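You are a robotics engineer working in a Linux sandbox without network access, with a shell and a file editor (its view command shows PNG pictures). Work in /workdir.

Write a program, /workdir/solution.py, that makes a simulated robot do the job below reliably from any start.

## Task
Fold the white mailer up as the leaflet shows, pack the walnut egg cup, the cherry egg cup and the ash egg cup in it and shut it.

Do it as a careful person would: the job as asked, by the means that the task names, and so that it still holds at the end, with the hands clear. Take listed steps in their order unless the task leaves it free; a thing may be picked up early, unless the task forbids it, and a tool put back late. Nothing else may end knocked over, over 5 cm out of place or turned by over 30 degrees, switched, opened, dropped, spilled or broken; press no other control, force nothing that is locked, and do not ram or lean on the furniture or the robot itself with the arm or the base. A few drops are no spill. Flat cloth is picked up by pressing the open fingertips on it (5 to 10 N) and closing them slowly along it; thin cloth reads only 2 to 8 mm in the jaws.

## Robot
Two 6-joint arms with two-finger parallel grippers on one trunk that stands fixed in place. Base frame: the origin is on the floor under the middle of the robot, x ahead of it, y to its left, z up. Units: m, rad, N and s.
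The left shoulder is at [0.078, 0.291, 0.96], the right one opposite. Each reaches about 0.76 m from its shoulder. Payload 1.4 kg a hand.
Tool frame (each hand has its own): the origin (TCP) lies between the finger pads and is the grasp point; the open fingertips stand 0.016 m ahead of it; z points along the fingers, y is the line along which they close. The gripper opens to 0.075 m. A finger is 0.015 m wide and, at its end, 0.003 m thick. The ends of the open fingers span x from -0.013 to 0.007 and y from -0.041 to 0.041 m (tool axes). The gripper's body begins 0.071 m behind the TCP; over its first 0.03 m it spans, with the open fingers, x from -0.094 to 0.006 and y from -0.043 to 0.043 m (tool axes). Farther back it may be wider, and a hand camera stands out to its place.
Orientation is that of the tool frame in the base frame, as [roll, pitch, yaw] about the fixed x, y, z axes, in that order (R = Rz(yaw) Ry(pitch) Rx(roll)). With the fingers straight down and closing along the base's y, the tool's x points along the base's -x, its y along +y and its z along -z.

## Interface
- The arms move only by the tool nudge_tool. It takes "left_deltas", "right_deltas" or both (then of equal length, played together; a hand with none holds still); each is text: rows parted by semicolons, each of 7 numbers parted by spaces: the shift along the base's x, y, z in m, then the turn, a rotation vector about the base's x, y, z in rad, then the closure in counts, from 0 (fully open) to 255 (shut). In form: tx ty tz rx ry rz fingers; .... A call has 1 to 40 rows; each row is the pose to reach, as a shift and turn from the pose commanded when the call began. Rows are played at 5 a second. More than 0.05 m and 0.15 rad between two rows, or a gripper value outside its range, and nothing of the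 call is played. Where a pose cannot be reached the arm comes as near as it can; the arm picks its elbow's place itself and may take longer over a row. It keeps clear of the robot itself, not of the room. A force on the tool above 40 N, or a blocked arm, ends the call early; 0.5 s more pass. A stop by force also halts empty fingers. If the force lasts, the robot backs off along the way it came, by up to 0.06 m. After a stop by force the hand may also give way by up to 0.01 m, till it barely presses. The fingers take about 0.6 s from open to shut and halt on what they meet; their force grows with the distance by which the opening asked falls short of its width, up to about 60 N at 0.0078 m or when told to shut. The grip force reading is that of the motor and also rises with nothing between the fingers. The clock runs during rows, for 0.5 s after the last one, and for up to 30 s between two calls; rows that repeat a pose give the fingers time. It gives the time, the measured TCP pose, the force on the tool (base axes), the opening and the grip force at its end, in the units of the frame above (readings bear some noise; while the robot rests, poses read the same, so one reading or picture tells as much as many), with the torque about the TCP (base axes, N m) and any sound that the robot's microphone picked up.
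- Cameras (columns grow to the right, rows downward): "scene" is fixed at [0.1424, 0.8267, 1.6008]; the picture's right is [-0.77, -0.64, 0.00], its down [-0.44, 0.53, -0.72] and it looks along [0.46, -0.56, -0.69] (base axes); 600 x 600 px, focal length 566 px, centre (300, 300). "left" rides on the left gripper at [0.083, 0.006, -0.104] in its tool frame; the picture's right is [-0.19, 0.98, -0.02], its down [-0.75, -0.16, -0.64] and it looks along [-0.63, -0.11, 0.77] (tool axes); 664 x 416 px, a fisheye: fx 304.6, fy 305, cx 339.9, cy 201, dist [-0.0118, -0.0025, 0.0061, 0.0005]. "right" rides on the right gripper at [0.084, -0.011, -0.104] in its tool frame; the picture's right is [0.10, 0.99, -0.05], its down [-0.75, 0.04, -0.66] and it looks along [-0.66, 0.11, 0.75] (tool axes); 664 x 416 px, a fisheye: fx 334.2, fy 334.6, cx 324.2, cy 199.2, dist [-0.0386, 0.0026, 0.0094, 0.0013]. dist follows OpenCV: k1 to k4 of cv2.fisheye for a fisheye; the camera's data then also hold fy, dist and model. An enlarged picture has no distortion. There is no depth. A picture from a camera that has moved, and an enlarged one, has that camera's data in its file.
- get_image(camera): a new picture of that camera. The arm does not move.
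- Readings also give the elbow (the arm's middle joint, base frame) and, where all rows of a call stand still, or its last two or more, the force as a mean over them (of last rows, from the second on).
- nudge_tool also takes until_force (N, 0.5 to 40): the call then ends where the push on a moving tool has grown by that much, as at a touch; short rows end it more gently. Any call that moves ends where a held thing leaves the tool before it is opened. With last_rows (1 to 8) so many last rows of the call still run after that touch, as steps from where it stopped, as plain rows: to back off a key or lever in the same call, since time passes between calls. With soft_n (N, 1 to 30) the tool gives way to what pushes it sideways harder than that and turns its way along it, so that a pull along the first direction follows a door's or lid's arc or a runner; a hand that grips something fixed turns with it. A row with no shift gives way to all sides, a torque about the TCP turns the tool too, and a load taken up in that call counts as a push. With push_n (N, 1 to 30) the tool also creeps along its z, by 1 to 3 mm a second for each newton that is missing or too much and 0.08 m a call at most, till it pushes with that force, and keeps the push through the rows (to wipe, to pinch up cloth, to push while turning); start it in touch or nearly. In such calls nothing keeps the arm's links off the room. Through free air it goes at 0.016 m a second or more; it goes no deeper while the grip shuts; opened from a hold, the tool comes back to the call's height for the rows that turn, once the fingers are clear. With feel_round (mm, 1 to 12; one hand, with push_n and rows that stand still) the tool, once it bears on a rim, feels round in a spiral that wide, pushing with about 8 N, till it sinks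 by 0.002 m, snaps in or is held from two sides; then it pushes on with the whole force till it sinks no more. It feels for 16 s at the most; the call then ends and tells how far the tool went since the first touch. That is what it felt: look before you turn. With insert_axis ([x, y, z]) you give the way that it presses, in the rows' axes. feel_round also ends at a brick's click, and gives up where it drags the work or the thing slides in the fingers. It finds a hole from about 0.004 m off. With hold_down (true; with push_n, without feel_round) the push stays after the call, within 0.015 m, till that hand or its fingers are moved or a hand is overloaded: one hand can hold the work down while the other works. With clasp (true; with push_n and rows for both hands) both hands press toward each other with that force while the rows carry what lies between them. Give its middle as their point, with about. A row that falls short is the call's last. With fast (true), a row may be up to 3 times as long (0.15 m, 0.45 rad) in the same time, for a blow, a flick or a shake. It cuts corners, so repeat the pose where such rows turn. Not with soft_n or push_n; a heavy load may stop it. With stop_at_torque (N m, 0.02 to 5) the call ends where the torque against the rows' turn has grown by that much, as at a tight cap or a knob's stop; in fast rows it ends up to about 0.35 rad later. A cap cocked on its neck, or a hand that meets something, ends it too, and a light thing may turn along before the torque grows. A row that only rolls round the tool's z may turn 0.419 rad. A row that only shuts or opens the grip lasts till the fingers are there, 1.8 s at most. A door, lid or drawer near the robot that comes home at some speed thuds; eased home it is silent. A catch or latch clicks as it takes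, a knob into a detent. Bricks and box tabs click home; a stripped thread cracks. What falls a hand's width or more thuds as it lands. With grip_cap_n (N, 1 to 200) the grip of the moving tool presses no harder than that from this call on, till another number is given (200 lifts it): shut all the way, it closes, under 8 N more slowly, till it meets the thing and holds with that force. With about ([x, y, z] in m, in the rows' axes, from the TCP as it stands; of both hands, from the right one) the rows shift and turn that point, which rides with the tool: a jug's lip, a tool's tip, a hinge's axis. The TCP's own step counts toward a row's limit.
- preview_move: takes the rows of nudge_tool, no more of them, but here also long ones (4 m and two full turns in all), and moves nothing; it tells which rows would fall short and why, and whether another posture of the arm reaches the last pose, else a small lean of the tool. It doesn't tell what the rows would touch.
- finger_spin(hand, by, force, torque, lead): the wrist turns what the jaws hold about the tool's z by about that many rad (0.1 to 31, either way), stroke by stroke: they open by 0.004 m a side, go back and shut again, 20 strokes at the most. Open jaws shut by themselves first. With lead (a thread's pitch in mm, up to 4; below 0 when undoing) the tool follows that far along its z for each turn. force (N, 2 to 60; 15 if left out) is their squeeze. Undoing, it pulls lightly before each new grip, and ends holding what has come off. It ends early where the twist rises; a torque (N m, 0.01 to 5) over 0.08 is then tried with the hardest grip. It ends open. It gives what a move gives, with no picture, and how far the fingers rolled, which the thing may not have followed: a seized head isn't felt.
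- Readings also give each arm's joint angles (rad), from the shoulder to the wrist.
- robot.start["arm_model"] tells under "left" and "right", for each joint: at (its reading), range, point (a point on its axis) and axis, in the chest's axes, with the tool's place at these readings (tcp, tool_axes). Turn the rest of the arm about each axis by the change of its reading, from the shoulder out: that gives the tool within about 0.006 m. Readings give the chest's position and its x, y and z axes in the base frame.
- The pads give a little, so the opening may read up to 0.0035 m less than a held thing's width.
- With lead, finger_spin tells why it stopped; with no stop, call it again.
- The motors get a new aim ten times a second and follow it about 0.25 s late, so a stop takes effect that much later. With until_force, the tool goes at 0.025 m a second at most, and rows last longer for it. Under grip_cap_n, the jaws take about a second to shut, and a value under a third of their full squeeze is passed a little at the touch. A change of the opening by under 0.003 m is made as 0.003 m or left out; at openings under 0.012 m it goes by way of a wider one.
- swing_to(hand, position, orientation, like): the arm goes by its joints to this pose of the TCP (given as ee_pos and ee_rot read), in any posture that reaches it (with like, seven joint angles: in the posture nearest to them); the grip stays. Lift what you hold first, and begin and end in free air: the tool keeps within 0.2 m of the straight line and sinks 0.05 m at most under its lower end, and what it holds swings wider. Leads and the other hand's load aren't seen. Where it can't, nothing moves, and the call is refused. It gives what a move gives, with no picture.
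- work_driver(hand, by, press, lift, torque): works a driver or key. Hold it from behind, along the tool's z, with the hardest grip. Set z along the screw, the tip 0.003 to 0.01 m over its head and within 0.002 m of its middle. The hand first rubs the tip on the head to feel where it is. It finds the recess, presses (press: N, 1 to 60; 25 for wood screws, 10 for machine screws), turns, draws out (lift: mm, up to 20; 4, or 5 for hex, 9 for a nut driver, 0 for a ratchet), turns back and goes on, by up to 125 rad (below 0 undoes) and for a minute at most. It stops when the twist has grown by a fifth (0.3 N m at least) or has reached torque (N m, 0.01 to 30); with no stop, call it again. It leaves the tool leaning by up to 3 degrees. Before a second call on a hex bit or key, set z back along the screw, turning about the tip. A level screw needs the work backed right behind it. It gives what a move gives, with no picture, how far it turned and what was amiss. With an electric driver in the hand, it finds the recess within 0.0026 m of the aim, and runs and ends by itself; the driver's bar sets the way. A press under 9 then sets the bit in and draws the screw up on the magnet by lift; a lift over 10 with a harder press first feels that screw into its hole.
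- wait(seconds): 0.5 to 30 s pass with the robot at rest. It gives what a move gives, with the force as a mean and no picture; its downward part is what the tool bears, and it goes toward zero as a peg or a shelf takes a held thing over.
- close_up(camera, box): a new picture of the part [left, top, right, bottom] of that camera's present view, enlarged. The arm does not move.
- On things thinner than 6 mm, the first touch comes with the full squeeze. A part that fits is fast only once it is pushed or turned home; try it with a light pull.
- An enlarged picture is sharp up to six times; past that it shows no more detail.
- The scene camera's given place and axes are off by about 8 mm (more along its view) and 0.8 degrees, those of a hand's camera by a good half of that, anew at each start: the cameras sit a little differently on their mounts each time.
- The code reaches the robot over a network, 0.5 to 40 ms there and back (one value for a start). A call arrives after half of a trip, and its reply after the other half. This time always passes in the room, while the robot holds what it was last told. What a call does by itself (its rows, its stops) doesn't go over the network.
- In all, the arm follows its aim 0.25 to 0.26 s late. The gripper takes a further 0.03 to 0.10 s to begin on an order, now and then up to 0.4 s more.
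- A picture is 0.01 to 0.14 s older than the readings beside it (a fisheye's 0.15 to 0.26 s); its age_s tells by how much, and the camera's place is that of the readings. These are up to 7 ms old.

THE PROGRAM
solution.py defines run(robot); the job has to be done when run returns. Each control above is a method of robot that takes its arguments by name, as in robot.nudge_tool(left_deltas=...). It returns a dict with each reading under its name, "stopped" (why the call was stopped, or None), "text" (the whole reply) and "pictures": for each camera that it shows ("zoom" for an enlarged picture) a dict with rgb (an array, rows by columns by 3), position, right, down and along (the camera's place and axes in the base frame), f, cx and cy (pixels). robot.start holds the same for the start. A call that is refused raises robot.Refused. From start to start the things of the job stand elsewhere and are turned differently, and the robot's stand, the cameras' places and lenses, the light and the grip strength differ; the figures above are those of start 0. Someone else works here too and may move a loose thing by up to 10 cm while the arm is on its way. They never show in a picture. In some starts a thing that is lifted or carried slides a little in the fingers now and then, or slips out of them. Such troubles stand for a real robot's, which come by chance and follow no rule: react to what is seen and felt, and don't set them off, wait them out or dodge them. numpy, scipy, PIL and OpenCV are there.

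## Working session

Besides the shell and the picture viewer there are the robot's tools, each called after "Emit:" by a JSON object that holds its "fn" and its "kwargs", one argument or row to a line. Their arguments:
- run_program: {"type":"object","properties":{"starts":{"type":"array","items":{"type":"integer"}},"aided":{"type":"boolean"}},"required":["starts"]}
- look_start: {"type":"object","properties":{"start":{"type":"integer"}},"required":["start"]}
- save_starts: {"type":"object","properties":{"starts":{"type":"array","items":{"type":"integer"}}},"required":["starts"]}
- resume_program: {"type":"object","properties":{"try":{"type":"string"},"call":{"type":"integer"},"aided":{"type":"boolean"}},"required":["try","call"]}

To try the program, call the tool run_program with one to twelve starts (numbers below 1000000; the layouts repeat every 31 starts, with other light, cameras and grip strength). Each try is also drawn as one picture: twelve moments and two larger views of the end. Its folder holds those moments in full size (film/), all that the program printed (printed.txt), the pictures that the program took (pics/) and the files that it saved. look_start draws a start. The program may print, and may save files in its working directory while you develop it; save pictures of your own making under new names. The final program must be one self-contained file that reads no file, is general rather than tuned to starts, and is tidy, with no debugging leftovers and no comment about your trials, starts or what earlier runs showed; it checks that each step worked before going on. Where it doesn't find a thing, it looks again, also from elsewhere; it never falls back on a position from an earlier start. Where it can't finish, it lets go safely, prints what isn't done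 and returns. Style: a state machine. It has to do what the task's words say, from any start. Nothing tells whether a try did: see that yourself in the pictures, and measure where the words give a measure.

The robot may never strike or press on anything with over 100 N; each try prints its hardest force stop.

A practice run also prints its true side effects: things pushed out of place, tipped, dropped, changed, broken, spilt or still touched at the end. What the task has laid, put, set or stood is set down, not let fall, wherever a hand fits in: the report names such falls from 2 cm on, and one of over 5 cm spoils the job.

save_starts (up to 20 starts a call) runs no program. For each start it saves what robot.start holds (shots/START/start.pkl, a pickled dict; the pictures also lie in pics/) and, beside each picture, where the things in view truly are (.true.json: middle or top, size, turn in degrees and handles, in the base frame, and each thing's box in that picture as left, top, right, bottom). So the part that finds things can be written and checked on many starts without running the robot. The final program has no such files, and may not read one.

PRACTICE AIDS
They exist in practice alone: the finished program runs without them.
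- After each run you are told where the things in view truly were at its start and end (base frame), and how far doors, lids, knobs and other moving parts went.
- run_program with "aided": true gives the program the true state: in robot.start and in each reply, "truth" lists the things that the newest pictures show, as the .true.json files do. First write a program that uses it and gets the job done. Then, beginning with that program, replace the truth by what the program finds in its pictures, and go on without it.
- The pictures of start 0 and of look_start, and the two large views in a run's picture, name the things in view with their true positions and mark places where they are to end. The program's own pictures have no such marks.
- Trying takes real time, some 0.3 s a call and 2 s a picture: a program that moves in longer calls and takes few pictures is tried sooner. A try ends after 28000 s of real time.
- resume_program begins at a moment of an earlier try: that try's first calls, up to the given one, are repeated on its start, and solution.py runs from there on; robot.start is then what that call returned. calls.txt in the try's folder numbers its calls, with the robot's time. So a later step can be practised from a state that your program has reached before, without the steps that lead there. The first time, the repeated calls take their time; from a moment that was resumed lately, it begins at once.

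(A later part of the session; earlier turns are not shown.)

```bash
cd /workdir && ls && wc -l src/*.py && ls runs | tail -20 && cat mk.sh sum.sh
```

```text
__pycache__
dev
dry.sh
dryall.sh
last.sh
log.py
log.sh
mk.sh
pics
res.sh
runs
shots
solution.py
src
start0
sum.sh
tmp
    94 src/10_geom.py
   131 src/20_chain.py
   167 src/30_mailer.py
   289 src/40_view.py
   120 src/45_bench.py
   365 src/50_rig.py
   244 src/60_hands.py
   158 src/65_moves.py
   101 src/68_tasks.py
   230 src/69_porter.py
   395 src/70_job.py
     2 src/90_run.py
  2296 total
072_start36
072_start38
072_start41
072_start42
072_start43
072_start45
072_start46
072_start9
073_start62
073_start63
073_start64
073_start65
073_start66
073_start68
073_start70
073_start71
073_start73
073_start74
073_start75
073_start76
#!/bin/bash
# ./mk.sh dev/eN.py [runs/X/state_N.pkl]  -> solution.py with the debug harness
cd /workdir; cat src/*.py dev/dbg.py "$1" > solution.py
if [ -n "$2" ]; then python3 -c "
import sys,base64,zlib,re
f=sys.argv[1]; print('RESUME = (%s, %r)'%(re.search(r'state_(\d+)',f)[1],base64.b64encode(zlib.compress(open(f,'rb').read())).decode()))" $2 >> solution.py; else echo "RESUME = None" >> solution.py; fi
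python3 -m py_compile solution.py
#!/bin/bash
cd /workdir; date; for d in runs/$1_start*; do echo "== $d"; grep -a "MARK\|PRINT\|Error" $d/out.txt | cut -c1-80 | sed 's/=== MARK//; s/t=0 //; s/ call//; s/PRINT//; /end/!s/real=[0-9]* //; s/fold_//' | tr '\n' ';'; echo; done
```

```bash
cd /workdir && cat src/70_job.py src/90_run.py
```

```text
# ---------------------------------------------------------------- the job

class Job(Porter):
    """A state machine: each state looks whether its step is done, else works at it once; it gives the next state."""
    STEPS = {"find_mailer": 3, "survey": 4, "clear_cups": 10, "fold_front": 8, "fold_back": 6, "fold_ears": 12,
             "fold_walls": 12, "fold_wings": 18, "fold_tuck": 8, "pack": 14, "shut": 5, "check_lid": 7, "leave": 3}
    CUP_SPOTS = np.array([(0, 12, CARD), (-51, -6, CARD), (51, -6, CARD)])

    def __init__(self, robot):
        super().__init__(robot)
        self.calibrated, self.tries = set(), Counter()

    def work(self, state="find_mailer"):
        troubled = False
        while state != "done":
            self.tries[state] += 1
            if self.tries[state] > self.STEPS[state]:
                return self.give_up(state)
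            try:
                if troubled:
                    self.recover()
                state, troubled = getattr(self, state)(), False
            except Exception as trouble:
                print(f"{state}: {trouble}")
                troubled = True
        print("The mailer is folded, packed and shut.")

    def free_hands(self, look=False):
        for side in list(self.holding)[::-1]:
            arm = self.arms[side]
            if arm.laden and arm.opening > 20:
                self.travel(side, self.taken_from[0], 0)
                self.set_down(side, self.taken_from[1])
            arm.laden = False
            self.let_go(side)
        if look:
            self.locate("scene")
        for side in SIDES * 2:
            with contextlib.suppress(Trouble):
                self.park(side)

    def recover(self):
        self.doubt.update(dict.fromkeys(set().union(*self.rivals), 25))
        if self.bench:
            self.free_hands(look=not self.caution)
        if not self.caution:
            self.inspect("right")
            self.search_cups()

    def give_up(self, state):
            if self.bench:
                self.free_hands()
        steps = list(self.STEPS)
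        print("Not done:", ", ".join(step.replace("_", " ") for step in steps[steps.index(state):]))

    def work_frames(self):
        """Places between the arms, with the lid pointing away from the robot or a little to its left."""
        return [self.on_table(y, depth + more, yaw) for yaw, more in ((-90, 0), (-62, 25))
                for y in (40, 80, 0, 115, -40) for depth in (100, 84, 120)]

    def begin(self, task, gap=0, reach=48):
        self.make_room(self.work_frames(), task)
        return self.prepare(task, gap, reach)

    def find_mailer(self):
        self.belief = Belief()
        view = self.view("scene")
        self.mailer, self.album = Mailer(find_blank(view, range(680, 820, 30))[1]), []
        self.belief.put(self.mailer.frame)
        fit = self.fit("scene", view)
        self.bench = Bench([view], self.mailer.frame)
        self.free_hands()
        return "survey" if fit else "find_mailer"

    def survey(self):
        for side in SIDES:
            if side not in self.calibrated:
                self.calibrate(side)
                self.calibrated.add(side)
        self.free_hands()
        self.look("scene")
        for view, camera in self.album:
            view.camera = self.mailer.frame @ camera
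        self.bench, self.caution = Bench([view for view, _ in self.album], self.mailer.frame), 0
        self.search_cups()
        return "clear_cups"

    def calibrate_mount(self, side):
        """Finds the hand camera's true place from its own fingertips, seen against the blank."""
        arm = self.arms[side]
        tips = np.array([[6, s * (OPEN / 2 + 0.8), 16] for s in (-1, 1)])

        def worth(view, q):
            eye = view.camera[:3, 3]
            around = view.project(apply(arm.chain.forward(q)[0], tips))[:, None] + np.mgrid[-50:51:20, -50:51:20].reshape(2, -1).T
            return np.isfinite(cast(self.mailer.placements(), eye, view.rays(around.reshape(-1, 2))).min(0)).mean() \
                - 0.01 * np.linalg.norm(q - arm.q)

        for _ in range(4):
            self.vantage(side, apply(self.mailer.frame, 20 * Y), worth, (230, 330), 50)
            view = self.view(side)
            pixels = [find_fingertip(view, p) for p in apply(arm.tool(), tips)]
            if all(p is not None for p in pixels):
                fit = least_squares(lambda d: (view.project(apply(arm.tool(), tips - d)) - pixels).ravel(), np.zeros(3))
                if np.abs(fit.fun).max() < 2.5 and np.linalg.norm(fit.x) < 32:
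                    arm.mount = shifted(arm.mount, fit.x)
                    view.camera = arm.tool() @ arm.mount
                    return view
        raise Trouble(f"the {side} camera doesn't show the fingertips")

    def calibrate(self, side):
        arm = self.arms[side]
        self.park(OTHER[side])
        good = bool(self.fit(side, self.calibrate_mount(side)))

        def worth(view, q):
            spread = self.belief.expect(side, arm.chain.sensitivity(q), arm.chain.forward(q)[0][:3, 3])[1]
            return np.linalg.slogdet(spread)[1] + min(len(Outline(view, self.mailer).index), 330) / 15

        for _ in range(9):
            self.vantage(side, apply(self.mailer.frame, 20 * Y), worth, (200, 350))
            good += bool(self.look(side))
            if good == 5:
                return
        raise Trouble(f"the {side} camera doesn't show the mailer")

    def clear_cups(self):
        """Sets the cups aside, where the hands won't meet them while they fold."""
        near = [index for index, foot in enumerate(self.cups) if -335 < foot[1] < 480]
        if not near:
            return "fold_front"
        index = min(near, key=lambda index: self.cups[index][1])
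        spots = [self.on_table(y, depth)[:3, 3] for y in (-400, -485, 540) for depth in (70, 155, 240)]
        spots = [spot for spot in spots if self.bench.clearance(spot) > 70
                 and all(np.linalg.norm(spot - foot) > 78 for foot in self.cups if foot is not self.cups[index])]
        self.move_cup(index, sorted(spots, key=lambda spot: np.linalg.norm(spot - self.cups[index])), 20)
        return "clear_cups"

    def fold_front(self):
        angle, side = self.mailer.angles["front"], "right"
        if angle > 84 - max(self.tries["fold_front"] - 4, 0):
            return "fold_back"
        yaw = np.degrees(np.arctan2(-self.bench.inward[0], self.bench.inward[1]))
        frames = [self.on_table(y, depth, yaw) for y in range(-100, 400, 15) for depth in (88, 80, 96)]
        frames.sort(key=lambda frame: abs(frame[1, 3] - self.mailer.frame[1, 3]) / 20
                    - min(self.leeway(Mailer(frame)), 35) + abs(self.bench.depth(frame[:3, 3]) - 88))
        tasks = [self.fork_task(side)] * int(angle < 30) + [self.front_task(side)]
        self.make_room(frames[:30], *tasks)
        keys = self.prepare(tasks[0])
        if angle < 30:
            self.intend({"front": 56}, 24)
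            self.follow(side, keys)
        else:
            self.intend({"front": 86}, 12)
            self.expect({f"{end} front ear": -15 for end in SIDES}, 10)
            self.follow(side, keys)
            self.move(side, keys[-1].way._replace(force=-8 * Z))
            self.wait(20)
            self.follow(side, keys[:3:-1])
        self.inspect(side)
        return "fold_front"

    def fold_back(self):
        side = "right"
        if self.mailer.angles["back"] > 70 - 2 * self.tries["fold_back"]:
            return "fold_ears"
        tasks = self.back_tasks(side)
        frames = [self.on_table(y, depth, yaw) for yaw in (-110, -100, -120) for depth in (55, 75, 35)
                  for y in sorted(range(10, 260, 40), key=lambda y: abs(y - self.mailer.frame[1, 3]))]
        self.make_room(frames, *tasks)
        keys = self.prepare(tasks[0], 36, 60)
        if tasks[0].roll:
            self.lift_wing(side, keys, *tasks)
        else:
            self.follow(side, keys[:7])
        self.check_pinch(side)
        self.expect({"back": 77}, 25)
        self.expect({"lid": -20, side + " wing": -5}, 9)
        self.follow(side, keys[7:12])
        self.wait(15)
        self.follow(side, keys[12:13])
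        self.inspect(side)
        return "fold_back"

    def lift_wing(self, side, keys, taking, swinging):
        """The other hand rolls the blank so that the jaws can take the wing, and then holds the blank down."""
        helper = OTHER[side]
        _, _, press = self.arrange(swinging._replace(options=self.holding[side][:1]))
        if not press:
            raise Trouble("no hand can hold the blank down")
        held = self.arms[helper].aimed()
        self.move(helper, self.rolling(helper, held, taking.roll))
        try:
            self.follow(side, keys[:6])
        finally:
            self.play({helper: self.arms[helper].rows([Way(held)]), side: self.arms[side].rows([keys[6].way])})
        self.intend({"back": 12, "lid": 4, side + " wing": 14}, 5)
        self.hold(helper, swinging.brace, press)

    def fold_ears(self):
        for side, wall in itertools.product(SIDES, ("front", "back")):
            name = f"{side} {wall} ear"
            if self.mailer.angles[name] < 80:
                keys = self.begin(self.ear_task(side, wall), 0, 70)
                self.intend({name: 90}, 36)
                self.follow(side, keys)
                self.wait(10)
                self.follow(side, keys[:3:-1])
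                self.inspect(side, "back")
                return "fold_ears"
        return "fold_walls"

    def fold_walls(self):
        if len(self.seated) == 2:
            return "fold_wings"
        side = "left" if "right" in self.seated else "right"
        outer, top, inner = (self.mailer.angles[name] for name in side_wall(side))
        if outer > 78 and top + inner > 160:
            self.tries[side + " wall"] += 1
            (self.press_wall if self.tries[side + " wall"] % 2 else self.pinch_wall)(side)
        elif self.seated or 85 < self.mailer.angles["front"] < 95:
            self.wipe_wall(side)
        else:
            self.set_front(OTHER[side])
            return "fold_walls"
        if self.heard.count("click") >= 2:
            self.seated.add(side)
            self.expect(self.locked(), LOCKED)
            self.rivals = []
        self.inspect(side, "front", "back")
        return "fold_walls"

    def set_front(self, side):
        keys = self.begin(self.upright_task(side, 92), 36)
        self.intend({"front": 88}, 6)
        self.follow(side, keys)
        self.wait(10)
        self.inspect(side)

    def wipe_wall(self, side):
        task, helper = self.wall_task(side, not self.seated), OTHER[side]
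        keys = self.begin(task, 24, 80)
        held, push = self.arms[helper].aimed(), self.arms[helper].push
        self.heard, self.tries[side + " wall"] = "", 0
        self.rivals = [{}, side_wall(side, 50, 40, 45)]
        self.intend(side_wall(side), 12)
        self.doubt[side + " top"] = 1
        self.follow(side, keys[:2])
        self.move(helper, self.rolling(helper, held, task.roll))
        self.follow(side, keys[2:4])
        self.move(helper, Way(held), Way(held, force=push))
        self.follow(side, keys[4:])
        self.rock_wall(side)

    def pinch_wall(self, side):
        self.follow(side, self.begin(self.straddle_task(side), 24, 80))
        self.rock_wall(side)

    def rock_wall(self, side):
        """The jaws close gently on the doubled wall and rock it inward, which leads the tabs into their slots."""
        tool = self.arms[side].tool()
        for gap in (12, 8.5):
            self.move(side, *[Way(tool, gap)] * 4)
        self.move(side, *[Way(tool)] * 4, grip_cap_n=5)
        self.park(OTHER[side])
        tool = self.arms[side].tool()
        for tilt in (4, 8, 12, 0, 12, 0):
            rocked = about(apply(tool, TIP), turn(self.mailer.frame[:3, 1], -SIGN[side] * tilt))
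            self.move(side, Way(rocked @ tool, force=-4 * Z))
        self.belief.loosen(8, 2)

    def press_wall(self, side):
        keys = self.begin(self.seat_task(side), 0, 10)
        self.follow(side, keys + keys[1::-1])

    def fold_wings(self):
        for side in SIDES:
            name = side + " wing"
            if self.mailer.angles[name] < 42:
                self.twist(side, self.wing_task(side), name)
            elif self.mailer.angles[name] < 86:
                self.tries[name] += 1
                keys = self.begin(self.squeeze_task(side, min(148 + 6 * self.tries[name], 166)), 0, 50)
                self.intend({name: 92}, 14)
                self.follow(side, keys[:6])
                self.wait(10)
                self.follow(side, keys[6:-1])
                self.inspect(side, "lid")
            else:
                continue
            return "fold_wings"
        return "fold_tuck"

    def twist(self, side, task, name):
        keys = self.begin(task, 32)
        self.intend({"lid": keys[-1].mailer.angles["lid"]}, 12)
        self.intend({name: 61}, 22)
        self.follow(side, keys[:-2])
        self.wait(5)
        self.check_pinch(side)
        self.follow(side, keys[-2:-1])
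        self.doubt.update({name: 3, "lid": 7})
        self.rivals = []
        self.inspect(side, "lid")

    def fold_tuck(self):
        """Also bends the lid back, as the hand that shuts it needs."""
        if self.mailer.angles["tuck"] > 50 and self.mailer.angles["lid"] < self.tries["fold_tuck"] - 20:
            return "pack"
        self.twist("right", self.tuck_task("right"), "tuck")
        return "fold_tuck"

    def pack(self):
        if len(self.packed) == 3:
            return "shut"
        if not self.packed:
            self.make_room(self.work_frames(), self.shut_task("left"))
        index = max(range(len(self.cups)), key=lambda index: self.cups[index][1])
        spot = max(self.CUP_SPOTS, key=lambda spot: min([45] + [np.linalg.norm(spot - foot) for foot in self.packed]))
        self.move_cup(index, [apply(self.mailer.frame, spot)], 72)
        return "pack"

    def shut(self):
        side, tuck = "left", self.mailer.angles["tuck"]
        if self.mailer.angles["lid"] > 70:
            return "check_lid"
        keys = self.begin(self.shut_task(side), OPEN, 50)
        for part in (keys[:9], keys[9:12]):
            self.intend({"lid": part[-1].mailer.angles["lid"] - 30, "tuck": tuck + 5}, 10)
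            self.follow(side, part, grip_cap_n=8)
            if not self.caught(side, part[-1].mailer):
                self.free_hands()
                self.inspect(side, "lid", "tuck")
                return "fold_wings"
            self.park(OTHER[side])
        self.expect({"lid": 40}, 25)
        self.press_lid(side, keys[12:])
        return "check_lid"

    def caught(self, side, state):
        """Whether the lid shows about where the jaws should have led it."""
        view, along = self.view(side), state.placement("lid")[:3, 1]
        for lag, shift in itertools.product(range(-12, 4), range(-6, 7, 2)):
            near = Mailer(shifted(state.frame, shift * along), state.angles | {"lid": state.angles["lid"] + lag})
            found = Outline(view, near, CARRIED["lid"]).found(4)
            if found.sum() > len(found) / 2:
                return True
        return False

    def press_lid(self, side, keys):
        self.follow(side, keys)
        self.wait(15)
        tool, gap = self.arms[side].tool(), self.arms[side].gap
        self.move(side, Way(tool, gap), Way(shifted(tool, 70 * Z), gap))

    def check_lid(self):
        side, shut = "left", dict.fromkeys(moving("lid"), 90)
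        if not any(self.looks_shut(side, shut) for _ in range(2)):
            self.rivals = [shut]
            self.expect(shut | {"tuck": 65}, 10)
            self.expect({"lid": 15}, 28)
            self.inspect(side)
            return "fold_wings"
        if self.mailer.angles["lid"] > 89 - 2 * self.tries["check_lid"]:
            return "leave"
        self.press_lid(side, self.begin(self.lid_task(side)))
        return "check_lid"

    def looks_shut(self, side, shut):
        """Whether a shut box fits a view from above, with plain card where the cups would show."""
        top = level(np.mgrid[-70:71:7, -42:43:7].reshape(2, -1).T, WALL)

        def worth(view, q):
            rise = unit(apply(invert(self.mailer.frame), view.camera[:3, 3]) - top.mean(0))
            return 2 * view.shows(apply(self.mailer.frame, top * [1.4, 1.5, 1])).mean() - abs(rise[2] - 0.8) - 0.2 * rise[1]

        self.vantage(side, apply(self.mailer.frame, top.mean(0)), worth, (250, 350))
        mailer, view, self.rivals = self.mailer, self.view(side), []
        self.expect(shut, LOCKED)
        self.doubt["lid"] = 5
        if self.fit(side, view, TOUCHED):
            points = apply(self.mailer.frame, top)
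            dark, pale = np.percentile(view.sample(view.pale, view.project(points))[view.shows(points)], [4, 85])
            if dark > 0.6 * pale and self.mailer.angles["lid"] > 70:
                return True
        self.mailer = self.mailer.folded(mailer.angles)
        return False

    def leave(self):
        for side in SIDES:
            self.park(side)
        return "done"


def run(robot):
    Job(robot).work()
```

```bash
cd /workdir && cat src/45_bench.py src/60_hands.py
```

```text
# ---------------------------------------------------------------- the table top

CUP_HEIGHT, CUP_GRIP, PAD = 43.0, 33.0, np.array([-6.0, 0, 0])
CUP_BALLS = np.array([[0, 0, 16, 19], [0, 0, 36, 23]])
CELL, CORNER = 5.0, np.array([100.0, -750.0])
CELLS = np.mgrid[0:180, 0:300].transpose(1, 2, 0) * CELL + CORNER


def level(points, height):
    return np.concatenate([points[..., :2], np.full(points.shape[:-1] + (1,), height)], -1)


def find_blank(view, heights):
    """The frame in which the flat blank's outline best fits a view."""
    best, pick = (-1, None), EDGE_CUT & (panel_at(EDGE_POINT + 6 * EDGE_OUT) < 0)
    for height in heights:
        points = level(CELLS, height)
        pale = cv2.GaussianBlur(np.log(view.sample(view.pale, view.project(points)) + 40), (0, 0), 1.2)
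        fall = -np.dstack(np.gradient(pale))
        fall *= view.shows(points)[..., None] / (np.linalg.norm(fall, axis=2, keepdims=True) + 0.03)
        fall = np.pad(fall, ((60, 60), (60, 60), (0, 0))).astype(np.float32)
        for yaw in range(0, 360, 3):
            pattern = np.zeros((121, 121, 2), np.float32)
            cell = np.round(EDGE_POINT[pick] @ turn(Z, yaw).T / CELL).astype(int) + 60
            np.add.at(pattern, (cell[:, 0], cell[:, 1]), (EDGE_OUT[pick] @ turn(Z, yaw).T)[:, :2])
            _, score, _, (column, row) = cv2.minMaxLoc(cv2.matchTemplate(fall, pattern, cv2.TM_CCORR))
            if score / pick.sum() > best[0]:
                best = score / pick.sum(), pose(points[row, column], turn(Z, yaw))
    return best


def from_card(frame, points):
    """How far points on the table are from the flat blank."""
    local = apply(invert(frame), level(points, frame[2, 3]))[..., :2] + MAP_ORIGIN
    cell = np.clip(local, 0, len(BLANK_DISTANCE) - 1)
    return BLANK_DISTANCE[cell[..., 1].astype(int), cell[..., 0].astype(int)] + np.linalg.norm(local - cell, axis=-1)


class Bench:
    """The table top as some views show it round the flat blank: its near edge and what stands on it."""

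    def __init__(self, views, frame):
        self.height = frame[2, 3]
        self.point, self.inward = self.find_edge(views, frame)
        points = level(CELLS, self.height)
        away, inside = from_card(frame, points), self.depth(points) > 15
        bare, seen = np.zeros((2, *away.shape))
        for view in views:
            shown = view.shows(points) & (unit(view.camera[:3, 3] - points)[..., 2] > 0.4)
            rgb = np.log(view.sample(cv2.GaussianBlur(view.rgb, (0, 0), 1), view.project(points)) + 8)
            around, card = shown & inside & (away > 10) & (away < 90), shown & (away == 0)
            if around.sum() > 200 and card.sum() > 100:
                tint = rgb[..., :2] - rgb[..., 2:]
                wood, white = np.median(tint[around], 0), np.median(tint[card], 0)
                bare += shown & ((tint - white) @ (wood - white) > 0.62 * (wood - white) @ (wood - white))
                seen += shown
        taken = ndimage.binary_opening((bare < 0.3 * seen) & inside & (away > 12), iterations=2)
        parts = ndimage.label(taken)[0]
        weight = np.where(self.depth(points) > 90, 1, 0.25)  # The arms and their shadows darken the strip along the edge.
        self.taken = (np.bincount(parts.ravel(), weight.ravel()) * CELL ** 2 > 6000)[parts] & taken
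        self.free = ndimage.distance_transform_edt(~self.taken) * CELL

    def find_edge(self, views, frame):
        xs, ys = np.arange(150, 600, 1.5), np.arange(-450, 650, 6.0)
        points = level(np.dstack(np.meshgrid(xs, ys, indexing="ij")), self.height)
        steps, off_card = np.zeros(points.shape[:2]), from_card(frame, points) > 12
        for view in views:
            bright = np.log(view.sample(view.rgb[..., 0], view.project(points)) + 10)
            outer, inner, farther = (np.roll(bright, k, 0) for k in (2, -2, -24))
            step = np.clip(inner - outer, -0.12, 0.12) - np.clip(farther - inner - 0.12, 0, 0.12)
            steps += step * (view.shows(points) & off_card & np.roll(off_card, -24, 0))
        best = -np.inf, None, None
        for slope in np.arange(-0.35, 0.35, 0.004):
            rows = np.arange(len(xs) - 30)[:, None] + np.round(slope * ys / 1.5).astype(int)
            score = (steps[np.clip(rows, 0, len(xs) - 1), np.arange(len(ys))] * (rows > 2) * (rows < len(xs) - 25)).sum(1)
            score[xs[:-30] + slope * frame[1, 3] > frame[0, 3] - 30] = -np.inf
            if score.max() > best[0]:
                best = score.max(), np.array([xs[score.argmax()], 0, self.height]), unit([1, -slope, 0])
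        return best[1:]

    def depth(self, points):
        """How far points lie behind the near edge."""
        return (points[..., :2] - self.point[:2]) @ self.inward[:2]

    def clearance(self, points):
        cell = np.clip(np.round((points[..., :2] - CORNER) / CELL), 0, np.array(self.free.shape) - 1).astype(int)
        return self.free[cell[..., 0], cell[..., 1]]

    def gap(self, balls):
        """How far balls stay from the things on the table, which are taken to be tall and to lean back like the stands."""
        height = balls[:, 2] - self.height
        aside = self.clearance(balls[:, :3] - np.outer(np.clip(0.3 * height, 0, 34), self.inward))
        return (np.hypot(aside, np.maximum(height - 275, 0)) - balls[:, 3]).min()


def find_cups(views, bench, low, high):
    """Upright cups between two corners, found by their round rims: (clearness, foot), the clearest first."""
    cell = 1.25
    points = level(np.mgrid[low[0]:high[0]:cell, low[1]:high[1]:cell].transpose(1, 2, 0), bench.height + CUP_HEIGHT)
    offset = cell * (np.arange(-19, 20)[:, None] + 1j * np.arange(-19, 20))
    rings = [np.exp(-((abs(offset) - radius) / 2.2) ** 4) for radius in (17, 18.5, 20)]
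    total, seen = np.zeros(points.shape[:2]), np.zeros(points.shape[:2])
    for view in views:
        coarse = points[::4, ::4]
        shown = view.shows(coarse) & (unit(view.camera[:3, 3] - coarse)[..., 2] > 0.45)
        shown = cv2.resize(shown.astype(np.float32), points.shape[1::-1])
        rgb = np.log(view.sample(view.soft, view.project(points)) + 15)
        dx, dy = (ndimage.gaussian_filter(rgb, (0.8, 0.8, 0), order) for order in ((1, 0, 0), (0, 1, 0)))
        grain = ((dx + 1j * dy) ** 2).sum(2)
        grain *= shown / (abs(grain) + 0.003)
        scores = [signal.fftconvolve(grain, ring * np.exp(-2j * np.angle(offset)) / ring.sum(), "same").real for ring in rings]
        weight = np.clip(2 * cv2.blur(shown, (33, 33)) - 1, 0, 1)
        total += weight * ndimage.maximum_filter(np.max(scores, 0), 7 if len(views) > 1 else 1)
        seen += weight
    score = cv2.GaussianBlur(total / np.maximum(seen, 0.8), (0, 0), 1)
    score *= (bench.depth(points) > 0) & (bench.clearance(points) > 0)
    peaks = np.argwhere((score == ndimage.maximum_filter(score, 45)) & (score > 0.15))
    return sorted(((score[i, j], points[i, j] - CUP_HEIGHT * Z) for i, j in peaks), key=lambda cup: -cup[0])


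# ---------------------------------------------------------------- what the hands can do

Key = namedtuple("Key", "way mailer touching")
Plan = namedtuple("Plan", "margin option q swept")
Task = namedtuple("Task", "side motion options brace holds roll during", defaults=(None, (), 0, slice(None)))
Team = namedtuple("Team", "margin work held")


def leaning(toward, degrees, camera):
    """Tool axes with the fingers down, the hand leaning toward one side and its camera on another."""
    return turn(np.cross(Z, unit(toward)), degrees) @ axes(-Z, camera)


def attitude(side, toward, lean, camera):
    """The same in the mailer's axes, for either side: bearings count from outward (0) by the front (90)."""
    outward, sense = X * SIGN[side], -SIGN[side]
    return leaning(turn(Z, sense * toward) @ outward, lean, turn(Z, sense * camera) @ outward)


def tip_at(point, r, tip=TIP):
    return pose(point - r @ tip, r)


def withdrawn(key, distance):
    return key._replace(way=Way(key.way.pose @ pose(-distance * Z), key.way.gap, pace=15))


def moving(crease):
    return [name for name, carried in zip(NAMES, CARRIED[crease]) if carried]


def backed(mailer, name, spot, r, finger=0):
    """The shut hand (axes r), or one finger of it, with its tip behind a spot of a panel and just touching it."""
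    placed = mailer.placement(name)
    tool = tip_at(apply(placed, [spot[0], spot[1], 0]), r)
    skin = np.where(FINGER_SKIN * Y * finger < 0, 0, FINGER_SKIN)
    skin = apply(invert(placed) @ tool, skin)
    under = panel_at(skin)
    return shifted(tool, -skin[under == NAMES.index(name), 2].max(initial=0) * placed[:3, 2])


def caged(mailer, name, spot, r, slack=0.0):
    """The jaws round a folded crease: one fingertip on a spot of the flap, the other finger behind its parent."""
    parent = PANELS[name].parent
    across = r[:, 1] @ mailer.placement(parent)[:3, 2]
    tool = backed(mailer, name, spot, r, np.sign(across))
    face = apply(invert(mailer.placement(parent)) @ tool, FINGER_SKIN * [1, 0, 1])
    over = (panel_at(face) == NAMES.index(parent)) | (FINGER_SKIN[:, 2] == TIP[2])
    gap = np.clip(face[over, 2].max() / abs(across) + slack, 0, OPEN)
    return Key(Way(tool @ pose(-np.sign(across) * gap / 2 * Y), gap, pace=5), mailer, moving(parent))


class Hands(Rig):
    """Plans motions for one or both hands, holds the mailer and moves it about."""
    ENOUGH, TIGHT = 8.0, -3.0

    def rate(self, side, keys, option=None):
        """How much room an arm has all through a motion; None if it can't make it."""
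        arm, margin, swept, first = self.arms[side], 99.0, [], None
        for way, mailer, touching in keys:
            q = self.posture(side, way.pose)
            if q is None:
                return None
            loaded = q + arm.give(q, np.array(way.force, float))
            if (loaded < arm.chain.limits[:, 0]).any() or (loaded > arm.chain.limits[:, 1]).any():
                return None
            first = q if first is None else first
            balls = arm.chain.balls(q, way.gap)
            margin = min(margin, self.room(balls) - 4, mailer.gap(balls, touching))
            margin = min(margin, self.elbow_room(arm.nominal.balls(loaded, way.gap)))
            if way.force[2] < -3:
                margin = min(margin, self.bench.depth(apply(way.pose, TIP)) - 3)
            sunk = balls[balls[:, 2] < self.mailer.frame[2, 3] - 3]
            margin = (-self.bench.depth(sunk) - sunk[:, 3] - 5).min(initial=margin)
            swept.append(balls)
            if margin < self.TIGHT:
                return None
        return Plan(margin, option, first, np.array(swept))

    def plans(self, side, motion, options, others=None, count=1):
        """The first options under which a motion has room enough, else the roomiest."""
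        found = []
        for option in options:
            plan = self.rate(side, motion(*option), option)
            if plan and others is not None:
                plan = plan._replace(margin=min(plan.margin, ball_gap(np.vstack(plan.swept), others) - 10))
            found += [plan] if plan else []
            if sum(p.margin >= self.ENOUGH for p in found) >= count:
                break
        return sorted(found, key=lambda p: -min(p.margin, self.ENOUGH))[:count]

    def park(self, side):
        """Takes a hand aside, where its arm hides least of the mailer from the scene camera."""
        self.let_go(side)
        arm, view = self.arms[side], View(self.first_pictures["scene"])

        def shown(q):
            view.put(view.given, arm.chain.balls(q, OPEN))
            return view.shows(place(self.mailer.placements(), EDGE_PANEL, EDGE_POINT)).mean().round(1)

        spots = [np.array([x, -SIGN[side] * 550, 1000]) for x in ((240, 80) if side == "left" else (240,))]
        q = max((arm.nominal.guess(pose(spot, axes(-Z, arm.chain.points[0] - spot))) for spot in spots), key=shown)
        if np.abs(q - arm.q).max() > 0.1:
            self.travel(side, q, arm.gap)

    def vantage(self, side, target, worth, ranges=(190, 330), count=25):
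        """Takes a hand to where worth(view, q) is highest among random views of a target."""
        self.let_go(side)
        arm, found = self.arms[side], []
        other = self.arms[OTHER[side]].balls()
        view, home = View(self.first_pictures[side]), (arm.chain.points[0] - target) * [1, 1, 0]
        for _ in range(2500):
            lean, roll = self.random.normal(0, 75, 2)
            r = leaning(turn(Z, lean) @ home, self.random.uniform(0, 60), turn(Z, roll) @ home)
            sight = r @ arm.mount[:3, :3] @ unit([self.random.uniform(-0.4, 0.4), self.random.uniform(-0.35, 0), 1])
            tool = tip_at(target - self.random.uniform(*ranges) * sight, r, arm.mount[:3, 3])
            q = self.posture(side, tool) if tool[2, 3] > self.mailer.frame[2, 3] + 75 + self.caution else None
            if q is None:
                continue
            balls = arm.chain.balls(q, OPEN)
            if min(self.room(balls), min(self.mailer.gap(balls), ball_gap(balls, other) - 10) - self.caution) > 15:
                view.put(tool @ arm.mount, np.vstack([balls, other]))
                found.append((worth(view, q), q))
                if len(found) == count:
                    break
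        if not found:
            raise Trouble(f"the {side} hand finds no place to look from")
        self.travel(side, max(found, key=lambda entry: entry[0])[1], OPEN)

    def inspect(self, side, *names):
        """Lets go and looks at the mailer from where its place and some creases show best."""
        arm, names = self.arms[side], [name for name in set(names).union(*self.rivals) if not name.endswith(("top", "inner"))]

        def worth(view, q):
            pivot = arm.chain.forward(q)[0][:3, 3]
            fit = Fit(view, self.mailer, pivot, np.diag([25] * 3 + [0.0004] * 3), self.doubt)
            edges = Outline(view, self.mailer)
            jacobian = fit.jacobian(edges) * (np.where(edges.free, 0.6, 0.3) * np.minimum(edges.facing / 0.45, 1) ** 3)[:, None]
            doubt = np.degrees(np.sqrt(np.diag(np.linalg.inv(jacobian.T @ jacobian + fit.prior))[5:]))
            return (min(edges.free.sum(), 300) / 100 - sum(np.log(0.6 + doubt[NAMES.index(name)]) for name in names)
                    - 0.15 * np.linalg.norm(q - arm.q))

        for attempt, clear in enumerate((0.83, 0.78, 0.74, 0.7, 0.6)):
            self.doubt.update({name: max(self.doubt[name], min(4 * attempt, 9)) for name in NAMES[1:] if self.loose(name)})
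            self.doubt.update({name: max(self.doubt[name], 4) for name in names})
            self.vantage(side, apply(self.mailer.frame, [0, 20, 40]), worth, (250, 370))
            fit = self.locate(side)
            known = self.mailer.angles["lid"] > 80 or all(self.doubt[name] < 2.5 + attempt for name in names)
            if fit and fit.found.mean() > clear and known:
                self.rivals = []
                return
            if not fit:
                self.park(OTHER[side])
                self.locate("scene")
        raise Trouble("the mailer doesn't look as it should")

    def follow(self, side, keys, **options):
        """Plays keys; where the jaws shut, it makes sure that they hold the card before going on."""
        shut = next((k + 1 for k in range(1, len(keys)) if keys[k - 1].way.gap and not keys[k].way.gap), None)
        if not self.move(side, *(key.way for key in keys[:shut]), **options):
            raise Trouble(f"the {side} hand was stopped")
        if shut:
            self.check_pinch(side)
            self.follow(side, keys[shut:], **options)

    def check_pinch(self, side):
        if self.arms[side].opening < 0.3 * CARD:
            raise Trouble(f"no card is in the {side} jaws")

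    def approach(self, side, q, gap):
        """Takes a hand to the start of a motion and makes sure that the mailer is still where it was."""
        frame = self.mailer.frame
        self.travel(side, q, gap)
        self.settle(side)
        if not any(self.locate(camera) for camera in (side, OTHER[side], "scene")):
            raise Trouble("the mailer isn't to be seen where it was")
        if np.linalg.norm(difference(self.mailer.frame, frame) * [1, 1, 1, 150, 150, 150]) > 25:
            raise Trouble("the mailer has moved")

    def hold(self, side, brace, plan):
        self.let_go(side)
        self.approach(side, plan.q, brace(side, *plan.option)[0].way.gap)
        keys = brace(side, *plan.option)
        self.holding[side] = plan.option, keys[0].way.gap, 48
        self.follow(side, keys)
        self.expect({name: min(a, 90) for name, a in keys[-1].mailer.angles.items() if a != self.mailer.angles[name]}, 3)

    def let_go(self, side):
        """A hand that is at the card eases off, opens and draws back."""
        if side in self.holding:
            arm, (_, gap, reach) = self.arms[side], self.holding.pop(side)
            tool, gap = arm.tool(), max(gap, arm.gap)
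            outs = [shifted(tool, share * reach * unit(up * Z - tool[:3, 2])) for share in (1, 0.6) for up in (0, 0.7, 3)]
            out = next((out for out in outs if self.posture(side, out, 0.01) is not None), tool)
            self.move(side, *(Way(tool, width) for width in np.linspace(arm.gap, gap, 3)),
                      Way(shifted(tool, 0.3 * (out - tool)[:3, 3]), gap), Way(out, gap, pace=15), grip_cap_n=200)

    def rolling(self, side, tool, degrees):
        """Where a holding hand goes to lift the other hand's side of the mailer."""
        return Way(self.mailer.rolled(OTHER[side], degrees).frame @ invert(self.mailer.frame) @ tool)

    def arrange(self, task):
        """The roomiest plans for a task's working and holding hand."""
        helper, best = OTHER[task.side], Team(-99, None, None)
        kept = self.holding.get(helper, [None])[0]
        for work in self.plans(task.side, task.motion, task.options, count=3 if task.brace else 1):
            if not task.brace:
                return Team(work.margin, work, None)
            states = [key.mailer for key in task.motion(*work.option)[task.during]]

            def holding(*option):
                keys = task.brace(helper, *option)
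                way, mailer, touching = keys[-1]
                mine = {name: a for name, a in mailer.angles.items() if a != self.mailer.angles[name]}
                keys += [Key(self.rolling(helper, way.pose, task.roll), mailer.rolled(task.side, task.roll), touching)]
                return keys + [Key(way, mailer.folded(state.angles | mine), touching) for state in states[::-2]]

            holds = sorted(task.holds, key=lambda option: option != kept)
            for held in self.plans(helper, holding, holds, np.vstack(work.swept[task.during])):
                if min(work.margin, held.margin) > best.margin:
                    best = Team(min(work.margin, held.margin), work, held)
            if best.margin >= min(self.ENOUGH, work.margin):
                break
        return best

    def prepare(self, task, gap=0, reach=48):
        """One hand takes hold, the other goes to its start; gives its keys. It will let go by gap and draw back by reach."""
        side, helper = task.side, OTHER[task.side]
        margin, work, held = self.arrange(task)
        if margin < self.TIGHT:
            raise Trouble("the arms have no room")
        self.let_go(side)
        if not held:
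            if helper in self.holding or ball_gap(self.arms[helper].balls(), np.vstack(work.swept)) < 40:
                self.park(helper)
        elif self.holding.get(helper, [None])[0] != held.option:
            if ball_gap(self.arms[side].balls(), np.vstack(held.swept)) < 40:
                self.park(side)
            self.hold(helper, task.brace, held)
        self.approach(side, work.q, task.motion(*work.option)[0].way.gap)
        self.holding[side] = work.option, gap, reach
        return task.motion(*work.option)
```

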